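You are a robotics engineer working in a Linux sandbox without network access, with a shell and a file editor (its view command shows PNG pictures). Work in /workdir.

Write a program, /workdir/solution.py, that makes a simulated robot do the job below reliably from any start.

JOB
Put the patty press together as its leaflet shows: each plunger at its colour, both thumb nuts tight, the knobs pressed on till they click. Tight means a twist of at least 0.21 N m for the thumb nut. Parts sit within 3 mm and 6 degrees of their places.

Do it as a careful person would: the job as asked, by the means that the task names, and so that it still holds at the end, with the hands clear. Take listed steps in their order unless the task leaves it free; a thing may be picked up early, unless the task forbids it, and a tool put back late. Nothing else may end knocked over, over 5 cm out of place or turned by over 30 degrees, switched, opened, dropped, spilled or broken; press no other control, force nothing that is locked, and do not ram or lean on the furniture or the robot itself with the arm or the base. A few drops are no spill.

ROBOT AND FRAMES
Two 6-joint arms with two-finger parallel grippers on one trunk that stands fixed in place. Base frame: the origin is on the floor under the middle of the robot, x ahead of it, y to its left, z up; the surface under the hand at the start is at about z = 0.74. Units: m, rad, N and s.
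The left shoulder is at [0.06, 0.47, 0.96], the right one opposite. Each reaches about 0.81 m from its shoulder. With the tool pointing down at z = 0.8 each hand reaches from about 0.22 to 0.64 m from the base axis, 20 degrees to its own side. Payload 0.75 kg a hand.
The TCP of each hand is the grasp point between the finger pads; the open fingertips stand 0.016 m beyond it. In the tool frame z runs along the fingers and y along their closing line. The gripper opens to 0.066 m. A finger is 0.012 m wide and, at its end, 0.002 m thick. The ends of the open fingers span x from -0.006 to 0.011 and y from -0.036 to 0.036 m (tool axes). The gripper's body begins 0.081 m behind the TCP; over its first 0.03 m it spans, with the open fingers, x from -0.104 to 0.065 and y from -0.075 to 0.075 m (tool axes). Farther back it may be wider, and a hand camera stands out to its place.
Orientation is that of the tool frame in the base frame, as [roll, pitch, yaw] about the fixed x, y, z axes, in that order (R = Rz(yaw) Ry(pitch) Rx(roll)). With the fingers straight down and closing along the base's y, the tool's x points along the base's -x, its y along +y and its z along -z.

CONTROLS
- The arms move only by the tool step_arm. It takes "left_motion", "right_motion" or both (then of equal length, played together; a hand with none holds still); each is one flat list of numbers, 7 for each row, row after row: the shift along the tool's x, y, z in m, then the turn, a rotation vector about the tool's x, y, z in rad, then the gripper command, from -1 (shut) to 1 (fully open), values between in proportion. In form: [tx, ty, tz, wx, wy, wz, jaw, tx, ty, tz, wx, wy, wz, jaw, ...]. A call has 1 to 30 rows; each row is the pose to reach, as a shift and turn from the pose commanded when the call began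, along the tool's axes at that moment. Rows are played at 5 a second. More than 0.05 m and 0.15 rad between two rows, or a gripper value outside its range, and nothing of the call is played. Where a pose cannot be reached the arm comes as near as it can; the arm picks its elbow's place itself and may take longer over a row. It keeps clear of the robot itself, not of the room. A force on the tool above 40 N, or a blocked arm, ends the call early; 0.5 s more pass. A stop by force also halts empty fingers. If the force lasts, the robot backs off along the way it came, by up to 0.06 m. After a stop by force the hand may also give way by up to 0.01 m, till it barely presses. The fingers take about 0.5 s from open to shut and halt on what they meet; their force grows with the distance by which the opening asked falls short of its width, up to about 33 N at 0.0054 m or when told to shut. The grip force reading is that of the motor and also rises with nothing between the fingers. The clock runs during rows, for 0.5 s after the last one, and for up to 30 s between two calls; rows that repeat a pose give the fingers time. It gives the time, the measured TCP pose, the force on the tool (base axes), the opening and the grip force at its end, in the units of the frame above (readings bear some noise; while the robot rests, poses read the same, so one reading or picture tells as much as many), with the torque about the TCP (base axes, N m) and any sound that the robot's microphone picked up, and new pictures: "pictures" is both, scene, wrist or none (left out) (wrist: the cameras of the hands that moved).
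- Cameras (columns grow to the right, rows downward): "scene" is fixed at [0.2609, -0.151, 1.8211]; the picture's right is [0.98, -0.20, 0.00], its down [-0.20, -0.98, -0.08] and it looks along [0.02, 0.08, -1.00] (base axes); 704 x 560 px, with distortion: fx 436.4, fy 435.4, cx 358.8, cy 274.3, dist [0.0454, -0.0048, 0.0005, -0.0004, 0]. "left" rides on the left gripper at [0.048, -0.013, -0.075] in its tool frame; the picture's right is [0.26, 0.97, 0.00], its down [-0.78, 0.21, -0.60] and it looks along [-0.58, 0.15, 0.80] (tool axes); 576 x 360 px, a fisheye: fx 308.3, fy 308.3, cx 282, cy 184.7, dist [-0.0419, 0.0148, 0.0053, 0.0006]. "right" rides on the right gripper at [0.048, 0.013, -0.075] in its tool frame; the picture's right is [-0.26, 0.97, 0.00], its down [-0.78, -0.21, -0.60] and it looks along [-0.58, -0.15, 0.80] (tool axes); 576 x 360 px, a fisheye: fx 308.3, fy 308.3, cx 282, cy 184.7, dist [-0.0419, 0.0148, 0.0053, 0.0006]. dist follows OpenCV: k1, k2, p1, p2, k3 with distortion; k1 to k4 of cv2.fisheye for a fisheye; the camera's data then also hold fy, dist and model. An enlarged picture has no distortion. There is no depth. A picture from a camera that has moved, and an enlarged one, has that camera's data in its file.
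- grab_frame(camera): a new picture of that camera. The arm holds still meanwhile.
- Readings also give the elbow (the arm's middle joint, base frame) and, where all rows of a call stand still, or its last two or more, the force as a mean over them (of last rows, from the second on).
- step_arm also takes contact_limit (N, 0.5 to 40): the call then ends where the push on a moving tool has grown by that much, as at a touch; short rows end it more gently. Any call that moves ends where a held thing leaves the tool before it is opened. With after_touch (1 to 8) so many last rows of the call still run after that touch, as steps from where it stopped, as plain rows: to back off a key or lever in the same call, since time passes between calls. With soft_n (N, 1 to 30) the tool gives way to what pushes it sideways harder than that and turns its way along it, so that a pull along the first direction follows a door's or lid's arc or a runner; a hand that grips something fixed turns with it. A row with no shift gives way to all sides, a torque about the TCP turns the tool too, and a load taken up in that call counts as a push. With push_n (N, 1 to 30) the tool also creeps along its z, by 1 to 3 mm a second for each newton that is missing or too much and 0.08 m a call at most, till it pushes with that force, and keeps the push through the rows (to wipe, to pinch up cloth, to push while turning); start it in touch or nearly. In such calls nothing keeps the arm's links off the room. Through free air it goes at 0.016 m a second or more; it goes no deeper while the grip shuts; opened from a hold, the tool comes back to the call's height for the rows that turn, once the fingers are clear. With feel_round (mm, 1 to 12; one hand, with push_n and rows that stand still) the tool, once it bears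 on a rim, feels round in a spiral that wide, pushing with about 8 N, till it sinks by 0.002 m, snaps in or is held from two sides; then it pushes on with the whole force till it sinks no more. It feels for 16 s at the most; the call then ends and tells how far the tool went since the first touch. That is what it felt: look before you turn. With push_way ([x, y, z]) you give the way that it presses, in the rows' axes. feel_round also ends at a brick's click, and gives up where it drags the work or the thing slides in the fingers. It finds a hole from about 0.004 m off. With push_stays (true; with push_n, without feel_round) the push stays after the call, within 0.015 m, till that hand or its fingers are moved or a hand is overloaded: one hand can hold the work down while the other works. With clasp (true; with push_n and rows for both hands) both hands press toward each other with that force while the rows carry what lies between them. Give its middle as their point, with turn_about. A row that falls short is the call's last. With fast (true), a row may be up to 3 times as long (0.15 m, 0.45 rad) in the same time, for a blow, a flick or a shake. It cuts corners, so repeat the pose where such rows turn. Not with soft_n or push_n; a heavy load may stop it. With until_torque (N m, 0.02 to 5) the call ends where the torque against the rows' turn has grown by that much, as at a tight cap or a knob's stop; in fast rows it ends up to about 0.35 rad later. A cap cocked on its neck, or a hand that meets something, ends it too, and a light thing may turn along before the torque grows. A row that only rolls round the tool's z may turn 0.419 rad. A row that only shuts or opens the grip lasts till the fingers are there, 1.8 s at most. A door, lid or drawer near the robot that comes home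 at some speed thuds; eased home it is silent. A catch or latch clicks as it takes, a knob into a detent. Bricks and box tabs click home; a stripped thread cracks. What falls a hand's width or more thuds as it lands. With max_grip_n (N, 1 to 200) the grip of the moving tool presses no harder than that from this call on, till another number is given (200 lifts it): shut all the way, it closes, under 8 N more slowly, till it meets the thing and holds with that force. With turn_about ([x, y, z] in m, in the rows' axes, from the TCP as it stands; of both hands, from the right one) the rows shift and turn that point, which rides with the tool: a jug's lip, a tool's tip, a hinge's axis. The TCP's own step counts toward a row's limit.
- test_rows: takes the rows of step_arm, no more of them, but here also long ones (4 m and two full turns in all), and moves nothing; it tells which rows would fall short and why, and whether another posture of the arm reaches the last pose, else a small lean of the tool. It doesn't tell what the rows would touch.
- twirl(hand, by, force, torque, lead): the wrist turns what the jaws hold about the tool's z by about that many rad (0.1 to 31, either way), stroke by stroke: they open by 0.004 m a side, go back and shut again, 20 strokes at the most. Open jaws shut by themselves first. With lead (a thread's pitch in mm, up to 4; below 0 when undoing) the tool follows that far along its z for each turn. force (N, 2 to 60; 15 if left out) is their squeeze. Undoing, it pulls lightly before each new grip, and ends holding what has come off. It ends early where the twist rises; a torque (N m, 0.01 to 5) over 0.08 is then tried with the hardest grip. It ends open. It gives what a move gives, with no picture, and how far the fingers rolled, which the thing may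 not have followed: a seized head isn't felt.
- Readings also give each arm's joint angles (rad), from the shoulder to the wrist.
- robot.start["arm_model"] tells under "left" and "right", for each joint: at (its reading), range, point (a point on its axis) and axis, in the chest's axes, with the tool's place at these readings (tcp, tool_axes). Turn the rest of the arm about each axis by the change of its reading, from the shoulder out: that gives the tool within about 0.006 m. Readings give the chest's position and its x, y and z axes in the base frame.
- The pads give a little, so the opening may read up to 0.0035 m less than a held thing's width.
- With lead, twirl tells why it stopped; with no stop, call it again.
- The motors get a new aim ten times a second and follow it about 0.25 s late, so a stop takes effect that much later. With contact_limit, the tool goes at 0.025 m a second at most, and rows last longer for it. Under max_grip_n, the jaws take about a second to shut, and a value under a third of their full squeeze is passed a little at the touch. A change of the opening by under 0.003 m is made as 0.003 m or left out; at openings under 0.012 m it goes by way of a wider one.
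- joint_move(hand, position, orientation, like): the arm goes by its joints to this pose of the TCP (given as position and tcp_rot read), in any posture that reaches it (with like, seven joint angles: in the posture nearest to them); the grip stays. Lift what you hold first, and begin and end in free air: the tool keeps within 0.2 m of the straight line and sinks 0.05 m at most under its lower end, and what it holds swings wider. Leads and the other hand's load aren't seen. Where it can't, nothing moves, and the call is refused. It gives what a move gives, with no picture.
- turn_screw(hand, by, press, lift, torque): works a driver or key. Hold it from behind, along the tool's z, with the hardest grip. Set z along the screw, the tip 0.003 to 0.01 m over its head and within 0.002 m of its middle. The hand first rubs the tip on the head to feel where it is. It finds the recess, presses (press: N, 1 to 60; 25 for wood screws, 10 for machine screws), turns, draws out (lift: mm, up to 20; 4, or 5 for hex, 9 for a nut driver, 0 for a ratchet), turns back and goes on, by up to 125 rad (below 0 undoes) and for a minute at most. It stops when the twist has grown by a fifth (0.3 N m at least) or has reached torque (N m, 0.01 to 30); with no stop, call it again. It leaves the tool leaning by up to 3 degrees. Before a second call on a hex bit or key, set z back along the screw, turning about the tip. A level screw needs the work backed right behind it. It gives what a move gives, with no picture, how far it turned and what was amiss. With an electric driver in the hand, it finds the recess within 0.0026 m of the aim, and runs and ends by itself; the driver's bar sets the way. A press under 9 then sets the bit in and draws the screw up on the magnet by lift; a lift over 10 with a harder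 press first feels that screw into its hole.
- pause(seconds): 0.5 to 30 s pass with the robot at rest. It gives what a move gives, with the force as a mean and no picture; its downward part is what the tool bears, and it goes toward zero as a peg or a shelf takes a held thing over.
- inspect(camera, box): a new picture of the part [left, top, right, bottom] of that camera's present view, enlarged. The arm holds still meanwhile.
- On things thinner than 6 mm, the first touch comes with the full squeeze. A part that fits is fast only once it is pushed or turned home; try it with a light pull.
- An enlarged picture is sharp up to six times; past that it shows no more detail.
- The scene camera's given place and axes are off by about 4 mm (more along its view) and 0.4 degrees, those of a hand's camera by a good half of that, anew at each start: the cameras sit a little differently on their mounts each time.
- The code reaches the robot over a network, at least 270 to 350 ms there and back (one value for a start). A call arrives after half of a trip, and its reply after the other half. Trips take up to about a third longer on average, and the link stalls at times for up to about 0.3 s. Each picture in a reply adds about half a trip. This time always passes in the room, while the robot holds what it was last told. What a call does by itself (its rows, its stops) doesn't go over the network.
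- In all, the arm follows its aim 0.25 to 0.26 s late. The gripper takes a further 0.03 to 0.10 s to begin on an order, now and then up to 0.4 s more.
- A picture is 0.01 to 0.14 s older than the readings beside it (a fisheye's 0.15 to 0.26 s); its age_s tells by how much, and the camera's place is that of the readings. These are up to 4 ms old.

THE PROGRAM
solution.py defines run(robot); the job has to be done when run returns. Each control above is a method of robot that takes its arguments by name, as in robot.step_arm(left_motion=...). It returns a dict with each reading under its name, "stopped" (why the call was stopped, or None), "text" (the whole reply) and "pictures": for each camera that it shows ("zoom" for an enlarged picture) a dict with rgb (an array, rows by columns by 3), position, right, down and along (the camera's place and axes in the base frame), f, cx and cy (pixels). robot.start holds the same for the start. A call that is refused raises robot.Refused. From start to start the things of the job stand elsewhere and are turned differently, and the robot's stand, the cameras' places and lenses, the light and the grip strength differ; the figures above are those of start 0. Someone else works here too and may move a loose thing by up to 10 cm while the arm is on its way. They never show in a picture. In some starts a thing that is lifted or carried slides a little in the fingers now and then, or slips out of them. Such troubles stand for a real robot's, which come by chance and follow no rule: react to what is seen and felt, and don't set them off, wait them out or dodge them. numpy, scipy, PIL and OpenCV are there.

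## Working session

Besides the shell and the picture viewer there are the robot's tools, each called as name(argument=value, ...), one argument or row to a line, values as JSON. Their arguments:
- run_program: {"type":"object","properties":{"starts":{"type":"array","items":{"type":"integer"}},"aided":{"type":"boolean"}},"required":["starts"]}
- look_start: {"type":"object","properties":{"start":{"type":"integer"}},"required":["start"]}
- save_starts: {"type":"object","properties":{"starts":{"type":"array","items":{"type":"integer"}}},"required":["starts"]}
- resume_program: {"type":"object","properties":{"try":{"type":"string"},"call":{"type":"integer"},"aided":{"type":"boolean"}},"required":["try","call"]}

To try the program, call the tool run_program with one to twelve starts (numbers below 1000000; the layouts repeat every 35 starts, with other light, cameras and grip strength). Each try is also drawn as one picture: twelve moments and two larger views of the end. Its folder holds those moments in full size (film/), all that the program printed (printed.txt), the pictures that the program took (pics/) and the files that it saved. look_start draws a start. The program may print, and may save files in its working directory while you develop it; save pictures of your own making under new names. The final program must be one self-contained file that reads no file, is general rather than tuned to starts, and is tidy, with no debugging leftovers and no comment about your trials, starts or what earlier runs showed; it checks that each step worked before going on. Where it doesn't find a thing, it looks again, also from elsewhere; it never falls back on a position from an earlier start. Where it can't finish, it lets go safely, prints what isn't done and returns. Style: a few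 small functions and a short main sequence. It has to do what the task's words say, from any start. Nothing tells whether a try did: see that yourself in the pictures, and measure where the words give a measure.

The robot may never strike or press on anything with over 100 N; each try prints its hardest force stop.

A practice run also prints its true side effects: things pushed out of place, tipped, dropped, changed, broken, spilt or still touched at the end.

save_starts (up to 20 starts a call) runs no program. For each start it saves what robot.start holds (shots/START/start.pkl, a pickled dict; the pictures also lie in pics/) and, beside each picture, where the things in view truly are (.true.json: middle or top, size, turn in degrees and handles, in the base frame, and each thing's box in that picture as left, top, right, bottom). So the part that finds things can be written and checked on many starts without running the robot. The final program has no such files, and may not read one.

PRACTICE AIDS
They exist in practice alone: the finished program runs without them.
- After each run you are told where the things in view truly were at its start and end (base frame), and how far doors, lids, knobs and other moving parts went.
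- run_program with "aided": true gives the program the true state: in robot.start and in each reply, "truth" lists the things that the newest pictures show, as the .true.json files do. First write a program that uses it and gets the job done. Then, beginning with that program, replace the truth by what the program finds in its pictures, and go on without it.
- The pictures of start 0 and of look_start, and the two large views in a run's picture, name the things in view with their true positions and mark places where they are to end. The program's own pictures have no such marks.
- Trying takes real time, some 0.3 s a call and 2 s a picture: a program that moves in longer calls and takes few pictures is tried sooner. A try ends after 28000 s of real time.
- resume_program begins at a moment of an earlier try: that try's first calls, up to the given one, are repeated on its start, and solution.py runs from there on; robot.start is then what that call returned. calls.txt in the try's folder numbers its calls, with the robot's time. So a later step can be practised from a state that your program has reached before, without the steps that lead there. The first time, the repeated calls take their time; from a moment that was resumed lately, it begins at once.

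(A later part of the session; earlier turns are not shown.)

```bash
cd /workdir; cat src/a_geom.py src/b_shapes.py src/c_vision.py
```

```text
"""Assembles the patty press as its leaflet shows.

The scene camera maps the parts. Each hand finds its own true pose by fitting that map to its camera's
pictures, and is steered joint by joint with its sag and friction allowed for.
"""
from collections import namedtuple
from contextlib import suppress
from itertools import permutations, product

import cv2
import numpy as np
from scipy.ndimage import binary_fill_holes, distance_transform_edt
from scipy.spatial import ConvexHull
from scipy.spatial.transform import Rotation

MM, DEG = 1e-3, np.pi / 180
TABLE = 0.74
UP = np.array([0.0, 0.0, 1.0])
inv, norm = np.linalg.inv, np.linalg.norm


class Failed(Exception):
    """A step that could not be done."""


class Missed(Exception):
    """A thing was not where the map or the hand should have it."""


class Twisted(Missed):
    """A turn was ended by the twist against it."""


# ---------------------------------------------------------------- poses

def turn(vector):
    return cv2.Rodrigues(np.array(vector, float))[0]


def turn_of(matrix):
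    return Rotation.from_matrix(matrix).as_rotvec()


def pose(position=(0, 0, 0), axes=np.eye(3)):
    result = np.eye(4)
    result[:3, :3], result[:3, 3] = axes, position
    return result


def carry(frame, points):
    return np.asarray(points, float) @ frame[:3, :3].T + frame[:3, 3]


def shifted(frame, by):
    return pose(by) @ frame


def backed(tool, by):
    return tool @ pose([0, 0, -by])


def twist(six, pivot):
    """The motion that turns by six[3:] about the pivot and then shifts by six[:3]."""
    axes = turn(six[3:])
    return pose(pivot + six[:3] - axes @ pivot, axes)


def gap(start, end):
    """The shift and the turn from one pose to another, in the base's axes."""
    return np.r_[end[:3, 3] - start[:3, 3], turn_of(end[:3, :3] @ start[:3, :3].T)]


def tilt_of(frame):
    return np.arccos(np.clip(frame[2, 2], -1, 1))


# ---------------------------------------------------------------- shapes (given in mm)

def round_shape(*profile, at=0.0, sides=40):
    """The corners of a convex turned shape, from (radius, height) pairs."""
    angle = np.arange(sides) * 2 * np.pi / sides
    return MM * np.concatenate([np.c_[r * np.cos(angle), at + r * np.sin(angle), z + 0 * angle] for r, z in profile])


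def box_shape(xs, ys, zs):
    return MM * np.array([(x, y, z) for x in xs for y in ys for z in zs], float)


class Solid:
    """A convex shape, which may have a bore along its z."""

    def __init__(self, corners, bore=0.0):
        hull = ConvexHull(corners)
        self.corners, self.planes, self.bore = corners, np.unique(hull.equations.round(7), axis=0), bore
        self.middle = corners.mean(0)
        self.reach = norm(corners - self.middle, axis=1).max()
        skin = np.linspace(corners[hull.simplices], corners[np.roll(hull.simplices, 1, 1)], 2 + int(self.reach / (3 * MM)))
        skin = skin[::-1].reshape(-1, 3)
        self.skin = skin[np.unique(np.round(skin / (5 * MM)), axis=0, return_index=True)[1]]

    def distance(self, points):
        """How near the nearest of the points comes to the solid, at the least."""
        near = points[norm(points - self.middle, axis=1) < self.reach + 0.04]
        return (near @ self.planes[:, :3].T + self.planes[:, 3]).max(1).min(initial=0.04)

    def blocks(self, eye, points, margin):
        """Which lines of sight, ending a little short of their points, pass through the solid grown by margin."""
        rays = points - eye
        length = norm(rays, axis=1)
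        hit = norm(np.cross(rays, self.middle - eye), axis=1) < (self.reach + 2 * abs(margin)) * length
        slope = rays[hit] @ self.planes[:, :3].T
        with np.errstate(divide='ignore', invalid='ignore'):
            cut = (margin - self.planes[:, 3] - self.planes[:, :3] @ eye) / slope
        enter = np.where(slope < 0, cut, 0).max(1, initial=0)
        leave = np.where(slope >= 0, cut, 1).min(1, initial=1)
        leave = np.minimum(leave, 1 - max(0, 3 * margin) / length[hit])
        widest = np.maximum(*(norm(eye[:2] + share.clip(0, 1)[:, None] * rays[hit, :2], axis=1) for share in (enter, leave)))
        hit[hit] = (enter < leave) & (widest >= (self.bore - margin) * (margin < 0))
        return hit


PLATE, PEG_TOP, POST_TOP = 14, 22, 97
PEGS, POSTS = (66, 0, -66), (118, -118)
COLOURS = ('red', 'yellow', 'green')
FINGERTIP = np.r_[box_shape((-2.6, 7.3), (0.2, 2), (16.9,)), box_shape((-19.5, 16.4), (4.9, 23.3), (-30,))]
BODIES = {
    'disc': [round_shape((22.6, 0), (23.3, 0.7), (23.3, 14), (22.3, 15))],
    'ring': [round_shape((27.8, 0), (27.8, 42))],
    'plunger': [round_shape((21.8, 0), (23.2, 1.5), (23.2, 12.4), (22.4, 13.3)),
                round_shape((5.8, 13), (5.8, 93), (5, 94), sides=16),
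                round_shape((3.9, 93.5), (3.9, 103), (2.8, 104), sides=16)],
    'spacer': [round_shape((10.8, 0), (11.3, 0.5), (11.3, 54.5), (10.8, 55), sides=24)],
    'bar': [box_shape((-16, 16), (-135, 135), (0, 12))],
    'nut': [round_shape((14.75, 5), (14.75, 15))],
    'knob': [round_shape((11.6, 0), (11.6, 13), sides=24),
             round_shape((17, 12.5), (17.8, 13.3), (17.8, 22.3), (16.5, 23.6), (9, 26))],
    'base': [box_shape((-47.5, 47.5), (-135, 135), (0, PLATE))]
    + [round_shape((5, PLATE), (5, 78), (4, POST_TOP - 1), (3, POST_TOP), at=y, sides=12) for y in POSTS]
    + [round_shape((4, PLATE), (4, PEG_TOP - 1), (3, PEG_TOP), at=y, sides=12) for y in PEGS],
    'tip': [FINGERTIP],
    'finger': [FINGERTIP, np.r_[box_shape((-19.5, 16.4), (5, 24), (-29,)), box_shape((-12, 12), (39,), (-29,)),
                                box_shape((-23, 23), (6, 37), (-43,)), box_shape((-30, 28), (4, 42), (-81,))]],
    'hand': [box_shape((-25, 25), (-75, 75), (-105, -81)), box_shape((-104, 0), (-22, 22), (-135, -83)),
             box_shape((0, 66), (-30, 30), (-100, -70)), box_shape((-32, 32), (-30, 30), (-230, -81))],
}
SOLIDS = {kind: [Solid(corners, 24.1 * MM * (kind == 'ring')) for corners in shapes] for kind, shapes in BODIES.items()}
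FACES = {
    'ring': [(round_shape((27.8, 42)), 'grey'), (round_shape((24.1, 42)), '-grey')],
    'nut': [(round_shape((4.3, 15), sides=20), 'hole')],
    'base': [(box_shape((-47.5, 47.5), (-135, 135), (PLATE,)), 'grey')],
}
UNDERSIDES = {'disc': round_shape((4.3, 0), sides=20), 'nut': round_shape((8.7, 0), sides=20), 'knob': round_shape((4.2, 0), sides=20)}
# From near by, shiny parts show no steady colour, but these borders show as steps of any kind.
SHINY = {
    'ring': BODIES['ring'] + [round_shape((27.8, 42)), round_shape((24.1, 42)), round_shape((24.1, 0))],
    'spacer': BODIES['spacer'] + [round_shape((6, 55), sides=20)],
    'bar': BODIES['bar'] + [box_shape((-16, 16), (-135, 135), (12,))]
    + [round_shape((6.9 if y in PEGS else 5.5, 12), at=y, sides=20) for y in PEGS + POSTS],
}
NEAR = 0.3
# the tilts (degrees) other than upright at which a part can rest
RESTS = {'disc': (90, 180), 'ring': (90,), 'plunger': (102,), 'spacer': (90,), 'bar': (), 'nut': (90, 180), 'knob': (65, 90, 180)}


class Part:
    """A rigid thing, with its frame under the middle of its foot."""

    def __init__(self, kind, tone, frame, labels=()):
        self.kind, self.tone, self.frame, self.labels = kind, tone, frame, labels
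        self.solids = SOLIDS[kind]
        self.fitted, self.fast, self.moves, self.origin = False, False, 0, frame

    def __str__(self):
        return f'{self.tone} {self.kind}' if self.tone in COLOURS else self.kind

    @property
    def place(self):
        return self.frame[:3, 3]

    @property
    def corners(self):
        return carry(self.frame, np.concatenate([solid.corners for solid in self.solids]))

    @property
    def height(self):
        return max(solid.corners[:, 2].max() for solid in self.solids)

    @property
    def lying(self):
        return abs(self.frame[2, 2]) < 0.8

    @property
    def freedom(self):
        """How far the part may be off its frame, in each of the six ways."""
        if self.fitted:
            return np.array([1.2 * MM, 1.2 * MM, 0.5 * MM, 0.6 * DEG, 0.6 * DEG, 0])
        askew, long = self.corners[:, 2].min() > TABLE + 8 * MM, self.lying or self.kind in ('bar', 'base')
        return np.r_[5 * MM, 5 * MM, askew * np.array([2 * MM, 3 * DEG, 3 * DEG]), long * 4 * DEG]

    def at(self, frame):
        return Part(self.kind, self.tone, frame)

    def resting(self, tilt, yaw, spot):
        """The part as it would rest at a tilt (degrees), with its middle over a spot."""
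        part = self.at(pose(axes=turn(UP * yaw) @ turn((0, tilt * DEG, 0))) @ pose(-self.height / 2 * UP))
        return self.at(shifted(part.frame, spot - min(part.place[2], part.corners[:, 2].min()) * UP))

    def outlines(self, eye):
        """Convex shapes whose borders show in a picture, each with the tone inside it."""
        if self.kind in SHINY and (norm(eye - self.place) < NEAR or self.lying and self.tone == 'grey'):
            return [(corners, 'any') for corners in SHINY[self.kind]]
        shapes = [] if self.tone == 'grey' else [(solid.corners, self.tone) for solid in self.solids]
        labels = [(box_shape((-44.9, -32.3), (y - 25, y + 25), (PLATE,)), tone) for y, tone in zip(PEGS, self.labels)]
        if self.kind in UNDERSIDES and carry(inv(self.frame), eye)[2] < 0:
            return shapes + [(UNDERSIDES[self.kind], 'any')]
        return shapes + FACES.get(self.kind, []) + labels


# ---------------------------------------------------------------- pictures

WOOD = np.array([1.0, 0.81, 0.58])
EDGE_WEIGHT = 0.25


def ramp(value, low, high):
    return np.clip((value - low) / (high - low), 0, 1)


def likeness(rgb, tone):
    """How much colours, scaled so that the table reads as WOOD, look like a tone (0 to 1)."""
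    if tone[0] == '-':
        return 1 - likeness(rgb, tone[1:])
    red, green, blue = np.moveaxis(np.maximum(rgb, 0) + 0.03, -1, 0)
    warm, cool = np.log(red / green), np.log(blue / green)
    if tone == 'teal':
        return ramp(warm, 0.0, -0.45) * ramp(cool, -0.45, -0.25) * ramp(cool, 0.35, 0.2)
    if tone == 'green':
        return ramp(warm, 0.0, -0.45) * ramp(cool, -0.15, -0.35)
    if tone == 'blue':
        return ramp(warm, 0.0, -0.35) * ramp(cool, 0.1, 0.3)
    if tone == 'red':
        return ramp(warm, 0.35, 0.7) * ramp(cool, -0.55, -0.35)
    if tone in ('yellow', 'brass'):
        return ramp(cool, -0.42, -0.85 if tone == 'yellow' else -0.7) * ramp(warm, -0.2, 0) * ramp(red, 0.15, 0.35)
    if tone == 'grey':
        return ramp(cool, -0.3, -0.1) * ramp(abs(warm), 0.3, 0.15) * ramp(green, 0.15, 0.45)
    if tone == 'black':
        return ramp(red + green + blue, 1.6, 0.9) * ramp(abs(warm), 0.6, 0.4)
    if tone == 'hole':
        return ramp(red, 0.65, 0.3)
    return ramp(abs(warm - 0.21), 0.2, 0.1) * ramp(abs(cool + 0.37), 0.27, 0.17) * ramp(red, 0.25, 0.45)


def wood_colour(rgb, otherwise):
    pixels = rgb[::3, ::3].reshape(-1, 3) + 1.0
    warm, cool = np.log(pixels[:, 0] / pixels[:, 1]), np.log(pixels[:, 2] / pixels[:, 1])
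    wood = (warm > 0.04) & (warm < 0.45) & (cool < -0.15) & (cool > -0.65) & (pixels[:, 0] > 60)
    return np.median(pixels[wood], axis=0) if wood.mean() > 0.08 else otherwise


class View:
    """A picture with its camera."""

    def __init__(self, picture, wood=140 * WOOD):
        self.lens = picture
        self.frame = pose(picture['position'], Rotation.from_matrix(
            np.column_stack([picture['right'], picture['down'], picture['along']])).as_matrix())
        self.wood = wood_colour(picture['rgb'], wood)
        self.rgb = cv2.GaussianBlur((picture['rgb'] * (WOOD / self.wood)).astype(np.float32), (0, 0), 0.7)
        self.size = np.array(self.rgb.shape[1::-1])

    @property
    def eye(self):
        return self.frame[:3, 3]

    def project(self, points):
        x, y, z = np.moveaxis((points - self.eye) @ self.frame[:3, :3], -1, 0)
        lens, across = self.lens, np.hypot(x, y) + 1e-12
        if lens.get('model') == 'fisheye':
            angle = np.arctan2(across, z)
            scale = angle * np.polyval([*lens['dist'][::-1], 1], angle ** 2) / across
        else:
            scale = 1 / np.maximum(z, 1e-6)
            scale = scale * np.polyval([*lens.get('dist', (0, 0))[1::-1], 1], (across * scale) ** 2)
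        return np.stack([lens['cx'] + lens['f'] * scale * x, lens['cy'] + lens.get('fy', lens['f']) * scale * y], -1)

    def covers(self, pixels, margin=0):
        return ((pixels >= margin) & (pixels <= self.size - 1 - margin)).all(-1)

    def sample(self, pixels, image=None):
        grid = np.clip(pixels, -1, self.size).astype(np.float32)
        return cv2.remap(self.rgb if image is None else image, grid[..., 0], grid[..., 1], cv2.INTER_LINEAR,
                         borderMode=cv2.BORDER_REPLICATE)


def border(view, corners, spacing):
    """Points along a convex shape's border as the view sees it, and the same points nudged outward."""
    sight = corners.mean(0) - view.eye
    sight /= norm(sight)
    side = np.cross(sight, np.eye(3)[np.argmin(abs(sight))])
    side /= norm(side)
    rays = corners - view.eye
    if (rays @ sight).min() < 0.002:
        return np.zeros((2, 0, 3))
    flat = rays @ np.c_[side, np.cross(sight, side)] / (rays @ sight)[:, None]
    order = cv2.convexHull((1e3 * flat).astype(np.float32), returnPoints=False).ravel()
    start, end = rays[order], rays[np.roll(order, -1)]
    normal = np.cross(end, start)
    span = norm(normal, axis=1) / (norm(start, axis=1) * norm(end, axis=1)) * view.lens['f']
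    total = np.r_[0, np.cumsum(span)]
    count = int(np.clip(total[-1] / spacing, 12, 400))
    along = np.interp((np.arange(count) + 0.5) / count * total[-1], total, np.arange(len(total)))
    edge = along.astype(int)
    points = view.eye + start[edge] + (along - edge)[:, None] * (end - start)[edge]
    return np.array([points, points + 0.5 * MM * normal[edge] / norm(normal[edge], axis=1)[:, None]])


class Edges:
    """The borders of some parts that a view should show, given all things that may hide them."""

    def __init__(self, view, parts, things, spacing=4.0):
        found = [(border(view, carry(part.frame, corners), spacing), tone, index)
                 for index, part in enumerate(parts) for corners, tone in part.outlines(view.eye)]
        points, outside = np.concatenate([pair for pair, _, _ in found], axis=1)
        tones = np.concatenate([[tone] * pair.shape[1] for pair, tone, _ in found])
        owner = np.concatenate([[index] * pair.shape[1] for pair, _, index in found]).astype(int)
        shown = view.covers(view.project(points), 4)
        for thing in things:
            back = inv(thing.frame)
            own = owner == (parts.index(thing) if thing in parts else -1)
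            for chosen, margin in ((own & shown, -0.2 * MM), (~own & shown, 1.0 * MM)):
                for solid in thing.solids if chosen.any() else ():
                    shown[chosen] &= ~solid.blocks(carry(back, view.eye), carry(back, points[chosen]), margin)
            alike = shown & (tones == thing.tone) & (thing.tone != 'grey')
            for solid in thing.solids if alike.any() else ():
                shown[alike] &= ~solid.blocks(carry(back, view.eye), carry(back, 3 * outside[alike] - 2 * view.eye), 0)
        self.points, self.outside, self.tones, self.owner = points[shown], outside[shown], tones[shown], owner[shown]

    def in_picture(self, view, motion):
        pixels = view.project(carry(motion, self.points))
        normals = view.project(carry(motion, self.outside)) - pixels
        return pixels, normals / (norm(normals, axis=1)[:, None] + 1e-12)

    def search(self, view, motion, reach):
        """Looks across each border for the step out of its tone; gives pixels, normals and strengths."""
        pixels, normals = self.in_picture(view, motion)
        steps = np.arange(-np.ceil(reach) - 2.5, np.ceil(reach) + 2.6, 0.5)
        line = view.sample(pixels[:, None] + steps[:, None] * normals[:, None])
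        like = np.zeros(line.shape[:2])
        for tone in set(self.tones) - {'any'}:
            like[self.tones == tone] = likeness(line[self.tones == tone], tone)
        slope = norm(line[:, 6:-4] - line[:, 4:-6], axis=2)
        drop = np.where(self.tones[:, None] == 'any', ramp(slope, 0.02, 0.1), np.clip(like[:, 1:-9] - like[:, 9:-1], 0, 1))
        steps, rows = steps[5:-5], np.arange(len(line))
        peak = np.pad((slope[:, 1:-1] >= slope[:, :-2]) & (slope[:, 1:-1] >= slope[:, 2:]), ((0, 0), (1, 1)))
        strength = peak * drop * ramp(slope, 0.01, 0.06)
        best = np.argmax(strength * slope ** 0.3 * (1 - 0.5 * (steps / steps[-1]) ** 2), axis=1).clip(1, len(steps) - 2)
        before, top, after = (slope[rows, best + k] for k in (-1, 0, 1))
        offset = steps[best] + 0.25 * np.clip((after - before) / (2 * top - before - after + 1e-9), -1, 1)
        found = pixels + offset[:, None] * normals
        return found, normals, ramp(strength[rows, best], 0.1, 0.5) * view.covers(found, 2)


class Fit:
    """The rigid motion about a pivot that brings parts onto their borders in some views.

    spread holds how far (m, rad) each of the six ways is expected to be off (0 holds that way fixed), or is the
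    root of their covariance. support tells for each part how much of its expected border was found, seen how
    many points of it were expected, and doubt is the covariance that is left.
    """

    def __init__(self, views, parts, things, pivot, spread, reaches=(8, 4, 2)):
        edges = [(view, Edges(view, parts, things)) for view in views]
        edges = [(view, edge) for view, edge in edges if len(edge.points)]
        self.spread = np.diag(spread) if np.ndim(spread) == 1 else spread
        self.pivot, self.amounts, self.doubt = pivot, np.zeros(6), self.spread @ self.spread.T
        self.seen, self.support = np.zeros(len(parts)), np.zeros(len(parts))
        if edges:
            for reach in reaches:
                found = [edge.search(view, self.motion, reach) for view, edge in edges]
                for width in (reach / 2, reach / 3, reach / 4):
                    misfit, strength = self.improve(edges, found, max(width, 0.5))
            owner = np.concatenate([edge.owner for _, edge in edges])
            self.seen = np.bincount(owner, minlength=len(parts))
            self.support = np.bincount(owner, strength * (abs(misfit) < 1.5), len(parts)) / np.maximum(self.seen, 1)

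    @property
    def motion(self):
        return twist(self.spread @ self.amounts, self.pivot)

    @property
    def quality(self):
        return self.support @ self.seen / self.seen.sum() if self.seen.sum() >= 12 else 0.0

    @property
    def merit(self):
        """How many more of the expected points were found than missed."""
        return (2 * self.support - 1) @ self.seen

    def improve(self, edges, found, width):
        def misfit_at(amounts):
            motion = twist(self.spread @ amounts, self.pivot)
            return np.concatenate([((view.project(carry(motion, edge.points)) - pixels) * normals).sum(1)
                                   for (view, edge), (pixels, normals, _) in zip(edges, found)])
        misfit, strength = misfit_at(self.amounts), np.concatenate([strength for _, _, strength in found])
        slopes = np.stack([(misfit_at(self.amounts + 1e-4 * way) - misfit) * 1e4 for way in np.eye(6)], 1)
        weight = EDGE_WEIGHT * strength / (1 + (misfit / (2 * width)) ** 2) ** 2
        cover = inv(slopes.T @ (weight[:, None] * slopes) + np.eye(6))
        step = -cover @ (slopes.T @ (weight * misfit) + self.amounts)
        self.amounts, self.doubt = self.amounts + step, self.spread @ cover @ self.spread.T
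        return misfit + slopes @ step, strength


def best_fit(*arguments):
    """The best of some fits that search ever farther from the expected borders, the nearer the likelier."""
    fits = [Fit(*arguments, reaches) for reaches in ((3, 2, 2), (6, 4, 3, 2), (13, 8, 5, 3, 2))]
    return max(fits, key=lambda fit: fit.quality - 0.01 * fit.amounts @ fit.amounts)


def best_guess(view, parts, things, pivot, guesses):
    """Of many motions (rows of six), the one that lays the parts' borders best onto the picture."""
    edges = Edges(view, parts, things, spacing=10.0)
    if not len(edges.points):
        return np.eye(4)
    _, normals = edges.in_picture(view, np.eye(4))
    moved = np.einsum('gij,nj->gni', Rotation.from_rotvec(guesses[:, 3:]).as_matrix(), edges.points - pivot) + pivot + guesses[:, None, :3]
    pixels, score = view.project(moved), np.zeros(len(guesses))
    for tone in set(edges.tones) - {'any'}:
        like, pick = cv2.GaussianBlur(likeness(view.rgb, tone).astype(np.float32), (0, 0), 2.0), edges.tones == tone
        at, out = pixels[:, pick], 3 * normals[pick]
        score += ((view.sample(at - out, like) - view.sample(at + out, like)) * view.covers(at)).sum(1)
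    return twist(guesses[np.argmax(score)], pivot)


def grid(*ranges):
    """All combinations of (half width, step) ranges; 0 stands for a way that is held."""
    axes = [np.arange(-r[0], r[0] + 1e-9, r[1]) if r else [0.0] for r in ranges]
    return np.stack(np.meshgrid(*axes, indexing='ij'), -1).reshape(-1, len(axes))
```

```bash
cd /workdir; cat src/d_survey.py src/e_arm.py
```

```text
# ---------------------------------------------------------------- finding the parts from above

AREA, CELL = ((0.2, -0.55), (0.86, 0.68)), 1.5 * MM
LEVELS = np.arange(14, 300, 15) * MM
COUNTS, ALL_PARTS = {'disc': 3, 'ring': 3, 'spacer': 2, 'nut': 2}, 17
# kind, tone, and the heights and the radius (mm) of its widest round
ROUND_PARTS = [('disc', 'teal', (10,), 23.5), ('ring', 'grey', (42,), 28), ('spacer', 'black', (3, 53), 11),
               *[('plunger', tone, (8,), 23.5) for tone in COLOURS],
               *[('knob', tone, (20,), 18) for tone in COLOURS], ('nut', 'brass', (15,), 15)]


class Plan:
    """Views from one place, flattened onto level planes over the working area."""

    xy = np.stack(np.meshgrid(*[np.arange(low, high, CELL) for low, high in zip(*AREA)], indexing='ij'), -1)

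    def __init__(self, views):
        self.views, self.eye, self.levels = views, views[0].eye, {}

    def likeness(self, tone, height):
        if height not in self.levels:
            points = np.dstack([self.xy, np.full(self.xy.shape[:2], TABLE + height * MM)])
            rgb = self.levels[height] = np.zeros(points.shape, np.float32)
            for view in self.views:
                pixels = view.project(points)
                np.copyto(rgb, view.sample(pixels), where=view.covers(pixels, 1)[..., None])
        return likeness(self.levels[height], tone).astype(np.float32)

    def along_sight(self, points, level):
        """Where the lines of sight through some points meet a level."""
        return self.eye + (points - self.eye) * (level - self.eye[2]) / (points[..., 2:] - self.eye[2])

    def patch(self, hulls):
        """The cells within the convex outlines of some sets of points."""
        mask = np.zeros(self.xy.shape[:2], np.uint8)
        for points in hulls:
            cells = np.round((points[:, :2] - self.xy[0, 0]) / CELL).astype(np.int32)
            cv2.fillConvexPoly(mask, cv2.convexHull(cells[:, ::-1].copy()), 1)
        return mask > 0

    def hidden_by(self, things):
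        return grown(self.patch(self.along_sight(carry(thing.frame, solid.corners), TABLE)
                                for thing in things for solid in thing.solids), 3)

    def peaks(self, score, count, apart):
        score = score.copy()
        for _ in range(count):
            at = np.unravel_index(np.argmax(score), score.shape)
            if score[at] > 0.15:
                yield self.xy[at], score[at]
            score[norm(self.xy - self.xy[at], axis=2) < apart] = 0


def grown(mask, by):
    """The mask grown by so many mm, or shrunk."""
    if by < 0:
        return ~grown(~mask, -by)
    return distance_transform_edt(~mask, CELL / MM) <= by if mask.any() else mask


def band_mean(image, inner, outer):
    """The mean over a round band (mm) about each cell of a plan."""
    span = np.arange(-int(outer * MM / CELL) - 1, int(outer * MM / CELL) + 2) * CELL / MM
    distance = np.hypot(span[:, None], span)
    kernel = ((distance >= inner) & (distance <= outer)).astype(np.float32)
    return cv2.filter2D(image, -1, kernel / kernel.sum())


def round_score(plan, kind, tone, height, radius):
    like = plan.likeness(tone, height)
    if kind == 'ring':
        score = (band_mean(like, 25.3, 27.7) - band_mean(like, 30, 34)) * band_mean(plan.likeness('hole', height), 0, 18)
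    elif kind == 'nut':
        score = (band_mean(like, 6, 14) - band_mean(like, 18, 22)) * band_mean(plan.likeness('hole', height), 0, 2.5)
    else:
        score = np.minimum(band_mean(like, 0, radius / 2), band_mean(like, 0.75 * radius, radius - 1))
        score -= band_mean(like, radius + 1.5, radius + 5.5)
    return score * ramp(band_mean(plan.likeness('wood', 0), radius + 5, radius + 25), 0.15, 0.45)


def settle(views, part, things, reaches=(5, 3, 2)):
    """Moves a part's frame onto its borders in the views."""
    fit = Fit(views, [part], things + [part] * (part not in things), part.place.copy(), part.freedom, reaches)
    part.frame = fit.motion @ part.frame
    return fit


def long_blobs(plan, mask, length, width):
    """The frames of the mask's patches that are about this long and wide (mm)."""
    for contour in cv2.findContours(mask.astype(np.uint8), cv2.RETR_EXTERNAL, cv2.CHAIN_APPROX_NONE)[0]:
        corners = plan.xy[0, 0] + CELL * cv2.boxPoints(cv2.minAreaRect(contour))[:, ::-1]
        short, long = sorted([corners[1] - corners[0], corners[2] - corners[1]], key=norm)
        if abs(norm(long) / MM - length) < 0.12 * length and abs(norm(short) / MM - width) < 0.3 * width + 3:
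            yield pose([*corners.mean(0), TABLE], turn(UP * np.arctan(-long[0] / (long[1] + 1e-9))))


def find_base(plan):
    """The base, from its row of three coloured labels."""
    tones = [plan.likeness(tone, PLATE) for tone in COLOURS]
    row = cv2.morphologyEx(cv2.morphologyEx(1.0 * (sum(tones) > 0.5), cv2.MORPH_OPEN, np.ones((3, 3))),
                           cv2.MORPH_CLOSE, np.ones((15, 15)))
    found = []
    for frame in long_blobs(plan, row, 182, 13):
        for half_turn in (0, np.pi):
            middle = frame @ pose(axes=turn(UP * half_turn)) @ pose([39 * MM, 0, 0])
            spots = (carry(middle, [(-39 * MM, y * MM, 0) for y in PEGS])[:, :2] - plan.xy[0, 0]) / CELL
            labels = [COLOURS[np.argmax([like[tuple(spot.round().astype(int))] for like in tones])] for spot in spots]
            if len(set(labels)) == 3:
                found.append(Part('base', 'grey', middle, labels))
    return max(found, key=lambda base: settle(plan.views, base, []).quality, default=None)


def lacking(things, kind, tone):
    return COUNTS.get(kind, 1) - sum((thing.kind, thing.tone) == (kind, tone) for thing in things)


def find_bar(plan, known):
    bars = [Part('bar', 'blue', frame) for frame in long_blobs(plan, plan.likeness('blue', 6) > 0.5, 270, 34)]
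    return [bar for bar in bars if settle(plan.views, bar, known).quality > 0.5][:1]


def find_standing(plan, known, kind, tone, heights, radius):
    """The parts of one sort that stand on the table, upright or upside down, apart from the known things."""
    count, found = lacking(known, kind, tone), []
    scores = np.min([round_score(plan, kind, tone, height, radius) for height in heights], 0)
    for xy, score in plan.peaks(scores, COUNTS.get(kind, 1) + 4, 1.5 * radius * MM):
        part = Part(kind, tone, pose([*xy, TABLE]))
        if not any(overlap(part, other) for other in known):
            found.append((settle(plan.views, part, known).quality, score, part))
    found.sort(key=lambda entry: -entry[0] * entry[1])
    if DEBUG: print(kind, tone, [(round(float(s), 2), round(float(t), 2)) for s, t, _ in found])  # dev
    return [right_way_up(plan, part, known) for quality, _, part in found[:count] if quality > 0.4]


def right_way_up(plan, part, known):
    """The part as it stands, or upside down if that explains the views better."""
    if part.kind not in UNDERSIDES:
        return part
    return max(part, part.resting(180, 0, part.place), key=lambda guess: settle(plan.views, guess, known).merit)


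def find_fallen(plan, known, foreign, kind, tone):
    """A part that lies on its side or on the base, as the best way to explain a patch of its tone."""
    patches = (plan.likeness(tone, 0) > 0.5) & ~foreign & ~plan.hidden_by(known[tone != 'grey':])
    patches, guesses = grown(grown(grown(patches, 3), -6), 3), []
    for contour in cv2.findContours(patches.astype(np.uint8), cv2.RETR_EXTERNAL, cv2.CHAIN_APPROX_NONE)[0]:
        middle, radius = cv2.minEnclosingCircle(contour)
        if 10 * MM < radius * CELL < 65 * MM:
            guesses += rests_at(plan, Part(kind, tone, pose()), np.r_[plan.xy[0, 0] + CELL * np.array(middle[::-1]), TABLE], known[0])
    fits = [(settle(plan.views, guess, known, (8, 5, 3, 2)), guess) for guess in guesses]
    if DEBUG: print(kind, [(round(f.merit), round(f.quality, 2), round(tilt_of(g.frame) / DEG), g.place.round(3)) for f, g in sorted(fits, key=lambda pair: -pair[0].merit)[:4]])  # dev
    return [guess for fit, guess in sorted(fits, key=lambda pair: -pair[0].merit)[:1] if fit.quality > 0.55]


def rests_at(plan, part, spot, base):
    """All the ways in which a part may rest, on the table or on the base, so that it is seen against a spot."""
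    for tilt, floor in product((0, *RESTS[part.kind]), (TABLE, TABLE + PLATE * MM)):
        for yaw in np.arange(0, 360, 20 if tilt % 180 else 360) * DEG:
            middle = carry(part.resting(tilt, yaw, floor * UP).frame, part.height / 2 * UP)
            guess = part.resting(tilt, yaw, np.r_[plan.along_sight(spot, middle[2])[:2], floor])
            if overlap(guess, base, 0) == (floor > TABLE):
                yield guess


def find_parts(plan, known, foreign):
    """The parts that are not yet among the known things, of which the base is the first."""
    things = known + (find_bar(plan, known) if lacking(known, 'bar', 'blue') else [])
    for sort in ROUND_PARTS:
        things += find_standing(plan, things, *sort) if lacking(things, *sort[:2]) else []
    for kind, tone, _, _ in ROUND_PARTS:
        things += find_fallen(plan, things, foreign, kind, tone) if lacking(things, kind, tone) else []
    return things[len(known):]


def overlap(part, other, margin=5 * MM):
    """Whether a part's middle lies within another thing's outline, seen from above."""
    middle = carry(part.frame, part.height / 2 * UP)
    return cv2.pointPolygonTest(cv2.convexHull(other.corners[:, :2].astype(np.float32)), tuple(middle[:2]), True) > -margin


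def find_foreign(plan, things):
    """The cells of the table that other people's things cover."""
    wood = grown(grown(plan.likeness('wood', 0) > 0.5, -3), 3)
    table = plan.patch([plan.xy[grown(wood, -12)]])
    return grown(grown(binary_fill_holes(grown(table, 12) & ~wood & ~plan.hidden_by(things)), -12), 12)


def foreign_cloud(mask):
    """Points on the skin of foreign things, which are taken to be the taller the wider they are."""
    inward, xy = distance_transform_edt(mask, CELL)[::4, ::4], Plan.xy[::4, ::4]
    top = np.clip(3 * inward, 75 * MM, 0.3)
    layers = [(inward > 0) & (level <= top) & ((level > top - 15 * MM) | (inward < 7 * MM)) for level in LEVELS]
    return np.concatenate([np.c_[xy[layer], np.full(layer.sum(), TABLE + level)] for level, layer in zip(LEVELS, layers)])
# ---------------------------------------------------------------- the arms

SHOULDERS = {'left': np.array([0.06, 0.47, 0.96]), 'right': np.array([0.06, -0.47, 0.96])}
UPPER, CRANK, FORE, HAND = np.hypot(0.05955, 0.3), np.arctan2(0.05955, 0.3), 0.3, 0.1997
AXES = np.eye(3)[[2, 1, 1, 2, 1, 2]]
LINKS = np.array([(0, 0, 0), (0.05955, 0, 0.3), (0, 0, FORE), (0, 0, 0), (0, 0, HAND), (0, 0, 0)])
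LOWEST, HIGHEST = np.array([(-2.9, 2.9), (-1.7, 1.24), (CRANK + 0.42, 2.9), (-2.0, 2.0), (0.2, 2.12), (-2.92, 2.92)]).T
STIFFNESS = np.array([70.0, 265.0, 230.0, 30.0, 75.0, 20.0])
WIDEST, PINCH, TIP = 0.066, np.array([2, 0, 10]) * MM, np.array([2.3, 0, 16.9]) * MM


def chain(shoulder, joints):
    """The frame after each link; the last one is the tool's."""
    frames = [pose(shoulder)]
    for angle, axis, link in zip(joints, AXES, LINKS):
        axes = turn(axis * angle)
        frames.append(frames[-1] @ pose(axes @ link, axes))
    return frames[1:]


def jacobian(shoulder, joints):
    frames = np.array(chain(shoulder, joints))
    axes = np.einsum('nij,nj->ni', frames[:, :3, :3], AXES)
    return np.c_[np.cross(axes, frames[-1, :3, 3] - np.r_[[shoulder], frames[:-1, :3, 3]]), axes].T


def solve(shoulder, tool):
    """The joint angles for a pose of the tool, with the elbow up; out of reach, the elbow comes out straight."""
    x, y, z = wrist = tool[:3, 3] - HAND * tool[:3, 2] - shoulder
    bend = np.arccos(np.clip((wrist @ wrist - UPPER ** 2 - FORE ** 2) / (2 * UPPER * FORE), -1, 1))
    heading = np.arctan2(y, x)
    upper = np.arctan2(np.hypot(x, y), z) - np.arctan2(FORE * np.sin(bend), UPPER + FORE * np.cos(bend))
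    rest = turn((0, -upper - bend, 0)) @ turn((0, 0, -heading)) @ tool[:3, :3]
    return np.array([heading, upper - CRANK, bend + CRANK, np.arctan2(rest[1, 2], rest[0, 2]),
                     np.arccos(np.clip(rest[2, 2], -1, 1)), np.arctan2(rest[2, 1], -rest[2, 0])])


def sag_and_play(joints):
    """How far each joint hangs past its command, and how far friction holds it off that."""
    fore = FORE * np.sin(joints[1] + joints[2])
    out = UPPER * np.sin(joints[1] + CRANK) + fore
    return (np.array([0, 0.043 * out, 0.031 * fore + 0.013 * np.sin(joints[1] + joints[2] + joints[4]), 0, 0, 0]),
            np.array([0.0044, 0.0015 + 0.0217 * out, 0.005, 0.0014, 0.001, 0.0046]))


class Arm:
    """What is known of one arm. Its error holds six joint offsets and a shift, which turn readings into the map's poses."""

    def __init__(self, side, reply):
        self.side, self.shoulder = side, SHOULDERS[side]
        self.error, self.doubt = np.zeros(9), np.diag(np.square([0.02, 0.02, 0.02, 0.05, 0.05, 0.05] + [0.008] * 3))
        self.opening, self.load, self.held, self.grip, self.jolted = WIDEST, 0.0, None, None, True
        self.lens_shifts, self.wood, self.seen_at = [], 140 * WOOD, None
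        self.aim, self.shunned = None, []
        self.read(reply)
        self.command = self.reading

    def read(self, reply):
        axes = Rotation.from_euler('xyz', reply[f'{self.side}_tcp_rot']).as_matrix()
        self.reading, self.width = pose(reply[f'{self.side}_position'], axes), reply[f'{self.side}_width']
        self.joints, self.torque = solve(self.shoulder, self.reading), np.array(reply[f'{self.side}_wrist_torque'])

    @property
    def tool(self):
        return self.tool_at(self.joints)

    def tool_at(self, joints):
        return shifted(chain(self.shoulder, joints + self.error[:6])[-1], self.error[6:])

    def joints_for(self, tool):
        return solve(self.shoulder, shifted(tool, -self.error[6:])) - self.error[:6]

    def reaches(self, tool, spare=0.0):
        joints = self.joints_for(tool)
        return np.all((joints > LOWEST + spare) & (joints < HIGHEST - spare))

    def drawn_in(self, tool):
        """The pose, drawn level toward the shoulder as far as needed to reach it."""
        inward = (self.shoulder - tool[:3, 3]) * (1, 1, 0)
        for _ in range(60):
            if self.joints_for(tool)[2] > LOWEST[2]:
                break
            tool = shifted(tool, 0.004 * inward)
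        return tool

    def give(self, joints, force):
        """How far the joints give under a force at the tool."""
        return jacobian(self.shoulder, joints)[:3].T @ force / STIFFNESS

    def commands(self, path, pushes):
        """The poses to command so that the joints follow a path while the tool pushes with these forces.

        Each joint is led by its friction the way it goes; the last pose lets the lead go.
        """
        way, before, result = np.zeros(6), self.joints, []
        for index, (joints, push) in enumerate(zip(path, pushes)):
            way = np.clip(way + (joints - before) / 0.0015, -1, 1) * (index < len(path) - 1)
            sag, play = sag_and_play(joints)
            aim = joints - sag + play * way + self.give(joints, push + self.load * UP)
            result.append(chain(self.shoulder, np.clip(aim, LOWEST - 0.1, HIGHEST - 0.02))[-1])
            before = joints
        return result

    def weigh(self, aim):
        """Learns what the hand bears from how far it hangs under its aim."""
        drop = (self.tool_at(aim) - self.tool)[2, 3]
        self.load += 0.7 * np.clip(drop / (jacobian(self.shoulder, aim)[2] @ self.give(aim, UP)), -3, 3)
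        self.load = np.clip(self.load, -3, 6)

    def fingers(self, tool, width):
        return [Part('finger', 'black', tool @ np.diag([1, side, 1, 1]) @ pose([0, width / 2, 0])) for side in (1, -1)]

    def body(self, tool, width):
        return self.fingers(tool, width) + [Part('hand', 'black', tool)]


def eased(length, step):
    """Shares of a way, one for each row, that start and end gently and never step farther than this."""
    count = int(np.ceil(length / step))
    speeds = np.r_[0.3, 0.7, np.ones(count - 2), 0.7, 0.3] if count > 2 else np.ones(count + 1)
    return np.cumsum(speeds) / speeds.sum()


def joint_path(arm, stops):
    """Rows of joint angles through some stops."""
    path = []
    for start, end in zip(stops, stops[1:]):
        sweep = [jacobian(arm.shoulder, joints) @ (end - start) for joints in (start, (start + end) / 2, end)]
        length = max(max(norm(six[:3]) / 0.033, norm(six[3:]) / 0.115) for six in sweep)
        path += [start + share * (end - start) for share in eased(length, 1.0)] if length > 0.02 else [end]
    return path


def line_paths(arms, ends, step, spin=0.08):
    """Rows of joint angles for each arm, that take the points between the fingertips along straight lines together."""
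    sixes = [gap(arm.tool @ pose(PINCH), end @ pose(PINCH)) for arm, end in zip(arms, ends)]
    shares = eased(max(max(norm(six[:3]) / step, norm(six[3:]) / spin) for six in sixes), 1.0)
    return [[arm.joints_for(arm.drawn_in(twist(share * six, carry(arm.tool, PINCH)) @ arm.tool)) for share in shares]
            for arm, six in zip(arms, sixes)]


def short_steps(rows):
    """The rows of poses (one for each arm) that follow the first, with more between those that lie too far apart."""
    for starts, ends in zip(rows, rows[1:]):
        sixes = [gap(start, end) for start, end in zip(starts, ends)]
        count = 1 + int(max(max(norm(six[:3]) / 0.047, norm(six[3:]) / 0.14) for six in sixes))
        for share in np.arange(1, count + 1) / count:
            yield [twist(share * six, start[:3, 3]) @ start for start, six in zip(starts, sixes)]


class Body:
    """The robot's calls, in terms of the arms."""

    def __init__(self, robot):
        self.robot, self.heard = robot, ''
        self.arms = [Arm(side, robot.start) for side in SHOULDERS]

    def call(self, name, **arguments):
        try:
            reply = getattr(self.robot, name)(**arguments)
        except self.robot.Refused as refusal:
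            raise Missed(str(refusal)) from refusal
        self.heard += str(reply.get('heard') or '')
        for arm in self.arms:
            arm.read(reply)
        if extra := [l for l in reply['text'].splitlines() if not l.startswith(('left', 'right', 'chest', 'time'))]: log('TEXT', extra)  # dev
        return reply

    def joint_move(self, arm, reading):
        self.call('joint_move', hand=arm.side, position=reading[:3, 3].tolist(),
                  orientation=Rotation.from_matrix(reading[:3, :3]).as_euler('xyz').tolist())
        arm.command, arm.jolted = reading, False

    def play(self, arms, paths, pushes=None, look=False, **options):
        """Plays rows of joint angles, one path for each arm, and comes to rest at their ends."""
        paths = [list(path) + [path[-1]] * 3 for path in paths]
        pushes = np.zeros((len(paths[0]), 3)) if pushes is None else list(pushes) + [pushes[-1]] * 3
        plans = list(short_steps(np.stack([[arm.command, *arm.commands(path, pushes)] for arm, path in zip(arms, paths)], 1)))
        calls = np.array_split(plans, -(-len(plans) // 30))
        for rows in calls:
            motions = {f'{arm.side}_motion': [float(x) for command in rows[:, index] for x in self.row(arm, command)]
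                       for index, arm in enumerate(arms)}
            reply = self.call('step_arm', pictures='wrist' if look and rows is calls[-1] else 'none', **motions, **options)
            for arm, command in zip(arms, rows[-1]):
                arm.command = arm.commands([arm.joints], [0 * UP])[0] if reply['stopped'] else command
                arm.jolted |= bool(reply['stopped'])
            if reply['stopped']:
                raise (Twisted if 'torque' in reply['stopped'] else Missed)(reply['stopped'])
        return reply

    @staticmethod
    def row(arm, command):
        step = inv(arm.command) @ command
        return [*step[:3, 3], *turn_of(step[:3, :3]), max(-1.0, 2 * arm.opening / WIDEST - 1)]

    def move(self, arms, ends, step=0.012, look=False):
        """A straight move through free air."""
        paths = line_paths(arms, ends, step)
        reply = self.play(arms, paths, look=look)
        for arm, path in zip(arms, paths):
            arm.weigh(path[-1])
        return reply

    def align(self, arms, ends, within=0.6 * MM):
        """Moves till the readings put each tool right over its end."""
        for _ in range(5):
            self.move(arms, ends, 0.008)
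            misses = np.array([gap(arm.tool, end) for arm, end in zip(arms, ends)])
            if norm(misses[:, :2], axis=1).max() < within and abs(misses[:, 2]).max() < 3 * within:
                break
        log('align', _, misses * 1e3, [arm.load for arm in arms])  # dev

    def set_jaws(self, arms, opening):
        for arm in arms:
            arm.opening = opening
        return self.call('step_arm', pictures='none',
                         **{f'{arm.side}_motion': self.row(arm, arm.command) * 3 for arm in arms})
```

```bash
cd /workdir; cat src/f_plan.py src/g_sight.py
```

```text
# ---------------------------------------------------------------- planning grasps and routes

# kind: its width across the grip, the grip's height over its foot and the opening to come and go with (mm)
GRIPS = {'disc': (47, 10.5, 62), 'ring': (56, 29, 66), 'plunger': (12, 50, 30), 'spacer': (23, 41, 37),
         'bar': (32, 10, 41), 'nut': (30, 11, 42), 'knob': (36, 19, 50)}
GRIPS = {kind: namedtuple('Grip', 'width height opening')(*np.array(sizes) * MM) for kind, sizes in GRIPS.items()}
LEANS, HEADINGS = np.arange(-176, 181, 4) * DEG, np.arange(36) * 10 * DEG
HOVER = 22 * MM
Hold = namedtuple('Hold', 'cost arm tool end', defaults=(np.inf, None, None, None))


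def way_out(part, frame, tool):
    """How far the tool has to back off along its axis from a part at this frame to be clear over it or beside it."""
    along, height = -tool[:3, 2] @ frame[:3, 2], carry(inv(frame) @ tool, PINCH)[2]
    beyond, along = part.height - height if along > 0 else height, np.clip(abs(along), 0.1, 0.999)
    return min((beyond + 9 * MM) / along, (GRIPS[part.kind].width / 2 + 14 * MM) / np.sqrt(1 - along ** 2))


def cloud_of(things):
    return np.concatenate([carry(thing.frame, solid.skin) for thing in things for solid in thing.solids])


def clearance(pieces, cloud):
    """How near some moving pieces come to the cloud's points beside them, or the hand to the table."""
    nearest = 0.04
    for piece in pieces:
        corners = piece.corners
        low, high = corners.min(0), corners.max(0)
        near = cloud[cloud[:, 2] > low[2] - (piece.kind != 'finger') * 0.04]
        for way in (0, 1):
            near = near[(near[:, way] > low[way] - 0.04) & (near[:, way] < high[way] + 0.04)]
        near = carry(inv(piece.frame), near)
        nearest = min(nearest, *(solid.distance(near) for solid in piece.solids))
        if piece.kind == 'hand':
            nearest = min(nearest, low[2] - TABLE)
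    return nearest


def grasp_pose(point, heading, lean):
    """The tool pinching a point with its closing line level; a positive lean has the camera behind the fingers."""
    axes = turn(UP * heading) @ turn((0, -lean, 0)) @ np.diag([-1.0, 1.0, -1.0])
    return pose(point - axes @ PINCH, axes)


class Stances:
    """The ways for an arm to hold a part with its foot at a frame, and up to rise over it, worked out lean by lean.

    Leans count from the part's own axis. Poses like the shunned ones, in which something went wrong, cost more.
    """

    def __init__(self, arm, part, frame, cloud, rise=15 * MM):
        self.arm, self.part, self.frame, self.rise, self.cloud, self.known = arm, part, frame, rise, cloud, {}
        self.point = UP * (part.height - GRIPS['disc'].height if part.frame[2, 2] < -0.8 else GRIPS[part.kind].height)
        lying = part.at(frame).lying
        ahead = (UP if lying else frame[:3, 3] - arm.shoulder) @ frame[:3, :3]
        self.headings = np.arctan2(ahead[1], ahead[0]) - HEADINGS[::18 if lying else 1]
        if part.kind == 'bar':
            side = np.sign(frame[1, 1] * arm.shoulder[1])
            self.point, self.headings = self.point + (0, side * POSTS[0] * MM, 0), [-side * np.pi / 2]

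    def price(self, lean):
        """What a lean costs: it should be slight, and leave the part's foot in the camera's view."""
        slant, foot = abs(abs(lean) - tilt_of(self.frame)), abs(self.point[2] * np.sin(lean) - 3 * MM)
        return (slant / (35 * DEG)) ** 2 + 0.15 * (lean < 0) + 1.5 * ramp(foot, 0.022, 0.04) if slant < 66 * DEG else np.inf

    def cost(self, tool):
        """How awkward it is to come and go with open fingers, and to grip and lift the part in this pose."""
        arm, (width, _, opening), room = self.arm, GRIPS[self.part.kind], np.inf
        raised, out = shifted(tool, self.rise * UP), backed(tool, way_out(self.part, self.frame, tool) + 4 * MM)
        if not all(arm.reaches(stop, 0.02) for stop in (tool, raised, out)):
            return np.inf
        for stop, apart in ((tool, opening), (tool, width), (raised, width), (arm.drawn_in(backed(out, HOVER)), opening)):
            room = min(room, clearance(arm.body(stop, apart), self.cloud) / MM)
            if room < 0:
                return np.inf
        joints = np.array([arm.joints_for(stop) for stop in (raised, out)])
        tight = np.maximum(0, 0.25 - np.minimum(joints - LOWEST, HIGHEST - joints).min(0)) @ (0, 0, 7, 2, 2, 3)
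        shunned = sum(norm(gap(tool, other) * np.repeat((50, 4), 3)) < 1 for other in arm.shunned)
        return 3 * max(0, 1 - room / 16) ** 2 + 4 * max(0, 3.5 - room) + tight + shunned

    def costs(self, tools):
        return [self.cost(tool) for tool in tools]

    def at(self, lean):
        if lean not in self.known:
            tools = [self.frame @ grasp_pose(self.point, heading, lean) for heading in self.headings]
            self.known[lean] = [(cost, self.arm.joints_for(tool)[5], tool)
                                for cost, tool in zip(self.costs(tools), tools) if cost < np.inf]
        return self.known[lean]


def screwed(tool, frame, angle):
    """The pose turned clockwise about the upright through a frame."""
    return twist(np.r_[0, 0, 0, -angle * UP], frame[:3, 3]) @ tool


def best_stroke(costs):
    """The cost and the angle of the handiest turn from the first of some poses that follow each other clockwise."""
    return min(zip(np.maximum.accumulate(costs)[5:14] + 5 / HEADINGS[5:14], HEADINGS[5:14]))


class Strokes(Stances):
    """Stances from which the part can also be turned clockwise, the farther the better."""

    def costs(self, tools):
        costs = super().costs(tools)
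        return [best_stroke(np.roll(costs, -index))[0] for index in range(len(tools))]


def best_hold(start, end):
    """The best way for one arm to take a part from one stance to another."""
    best = Hold()
    for price, lean in sorted((start.price(lean) + end.price(lean), lean) for lean in LEANS):
        if price < best.cost and start.at(lean):
            for (cost, roll, tool), (end_cost, end_roll, end_tool) in product(start.at(lean), end.at(lean)):
                total = price + cost + end_cost + abs(roll - end_roll) * (0.1 + abs(np.sin(lean)))
                if total < best.cost:
                    best = Hold(total, start.arm, tool, end_tool)
    return best


def route(arm, end, cloud):
    """Rows of joint angles to a pose: up, across and down, no higher than needed to keep clear."""
    def room(joints):
        tool = arm.tool_at(joints)
        load = [arm.held.at(tool @ arm.grip)] if arm.held else []
        lowest = [piece.corners[:, 2].min() - TABLE for piece in load] + [tool[2, 3] - 0.017 - TABLE]
        pieces = arm.body(tool, max(arm.width, arm.opening))
        return min(*lowest, clearance(pieces + load, cloud), clearance(pieces[:2], cloud + 0.02 * UP))
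    options = []
    for height in np.arange(min(arm.tool[2, 3], end[2, 3]), TABLE + 0.36, 0.02):
        stops = [arm.joints_for(arm.drawn_in(shifted(tool, max(0, height - tool[2, 3]) * UP))) for tool in (arm.tool, end)]
        least = min(room(joints) for joints in np.linspace(*stops, 4 + int(norm(stops[1] - stops[0]) / 0.04)))
        options.append((least, stops))
        if least > 0.02:
            break
    least, stops = max(options, key=lambda option: option[0])
    log('route', least * 1e3, len(options))  # dev
    return joint_path(arm, [arm.joints, *stops, arm.joints_for(end)])
# ---------------------------------------------------------------- what a hand's camera tells

DRIFT = np.diag(np.square([0.002, 0.002, 0.002, 0.005, 0.005, 0.005] + [0.002] * 3))
SLIDE = np.array([2.5 * MM, 0.7 * MM, 2.5 * MM, 0.7 * DEG, 3 * DEG, 0.7 * DEG])
TURNED = grid(0, 0, 0, *[(8 * DEG, 1.33 * DEG)] * 3)


class Sight:
    """A hand camera's picture, tied to the arm's belief of where its tool is."""

    def __init__(self, arm, picture):
        self.arm, self.picture = arm, View(picture, arm.wood)
        self.mount, arm.wood = inv(arm.reading) @ self.picture.frame, self.picture.wood

    @property
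    def view(self):
        shift = np.median([np.zeros(3), *self.arm.lens_shifts, *self.arm.lens_shifts], axis=0)
        self.picture.frame = self.arm.tool @ shifted(self.mount, shift)
        return self.picture

    def hiders(self):
        arm = self.arm
        if arm.held:
            arm.held.frame = arm.tool @ arm.grip
        return arm.fingers(arm.tool, arm.width)

    def find_mount(self):
        """Learns from the fingertips how far the camera sits off its nominal place."""
        tool, fingers = self.arm.tool, self.hiders()
        tips = [Part('tip', 'black', finger.frame) for finger in fingers]
        fit = Fit([self.view], tips, [], tool[:3, 3], [2 * MM] * 3 + [0] * 3, (12, 8, 5, 3, 2))
        if fit.support.min() > 0.5:
            self.arm.lens_shifts.append((inv(fit.motion @ tool) @ self.view.frame - self.mount)[:3, 3])
        log('mount', fit.support, (inv(fit.motion @ tool) @ self.view.frame - self.mount)[:3, 3] * 1e3)  # dev

    def find_grip(self):
        """Measures how the held part sits in the fingers and tells how well it was seen."""
        arm, part = self.arm, self.arm.held
        spread = np.kron(np.eye(2), arm.tool[:3, :3]) * SLIDE
        before = arm.grip  # dev
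        for _ in range(2):
            fit = best_fit([self.view], [part], self.hiders() + [part], carry(arm.tool, PINCH), spread)
            arm.grip = inv(arm.tool) @ fit.motion @ part.frame
        log('grip', str(part), fit.quality, fit.seen, gap(arm.tool @ before, arm.tool @ arm.grip) * ([1e3] * 3 + [1 / DEG] * 3))  # dev
        return fit.quality

    def correct(self, motion):
        """Shares a motion of the map in the picture out among the arm's errors; gives their gain."""
        arm, seen = self.arm, inv(motion) @ self.arm.tool
        for _ in range(2):
            slopes = self.slopes()
            gain = arm.doubt @ slopes.T @ inv(slopes @ arm.doubt @ slopes.T)
            arm.error = arm.error + gain @ gap(arm.tool, seen)
        return gain

    def slopes(self):
        return np.c_[jacobian(self.arm.shoulder, self.arm.joints + self.arm.error[:6]), np.eye(6)[:, :3]]

    def locate(self, things, wide=False):
        """Corrects the arm's error so that the map lies on the picture; gives how well each thing was seen."""
        arm, marks = self.arm, [thing for thing in things if thing is not self.arm.held]
        before, tool = arm.error, arm.tool
        moved = 1.0 if arm.seen_at is None else min(1.0, 0.05 + norm(arm.joints - arm.seen_at))
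        arm.doubt = arm.doubt + moved * DRIFT
        if wide:
            self.correct(best_guess(self.view, marks, self.hiders() + things, self.view.eye, TURNED))
        for reaches in ((14, 8, 5), (4, 2, 2)):
            prior = self.slopes() @ arm.doubt @ self.slopes().T
            fit = Fit([self.view], marks, self.hiders() + things, arm.tool[:3, 3], np.linalg.cholesky(prior), reaches)
            gain = self.correct(fit.motion)
        log('locate', arm.side, fit.quality, fit.seen.sum(), gap(tool, arm.tool) * ([1e3] * 3 + [1 / DEG] * 3), np.sqrt(np.diag(fit.doubt)) * ([1e3] * 3 + [1 / DEG] * 3))  # dev
        if fit.quality < 0.35:
            arm.error = before
            return None
        arm.doubt, arm.seen_at = arm.doubt - gain @ (prior - fit.doubt) @ gain.T, arm.joints
        return {mark: support for mark, support, seen in zip(marks, fit.support, fit.seen) if seen > 25}

    def refit(self, part, things):
        """Moves a part's place on the map to where the picture shows it; tells how well it was seen."""
        before = part.frame
        quality = settle([self.view], part, self.hiders() + things, (10, 6, 3, 2)).quality
        log('refit', str(part), quality, gap(before, part.frame) * ([1e3] * 3 + [1 / DEG] * 3))  # dev
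        if quality < 0.4:
            part.frame = before
        return quality
```

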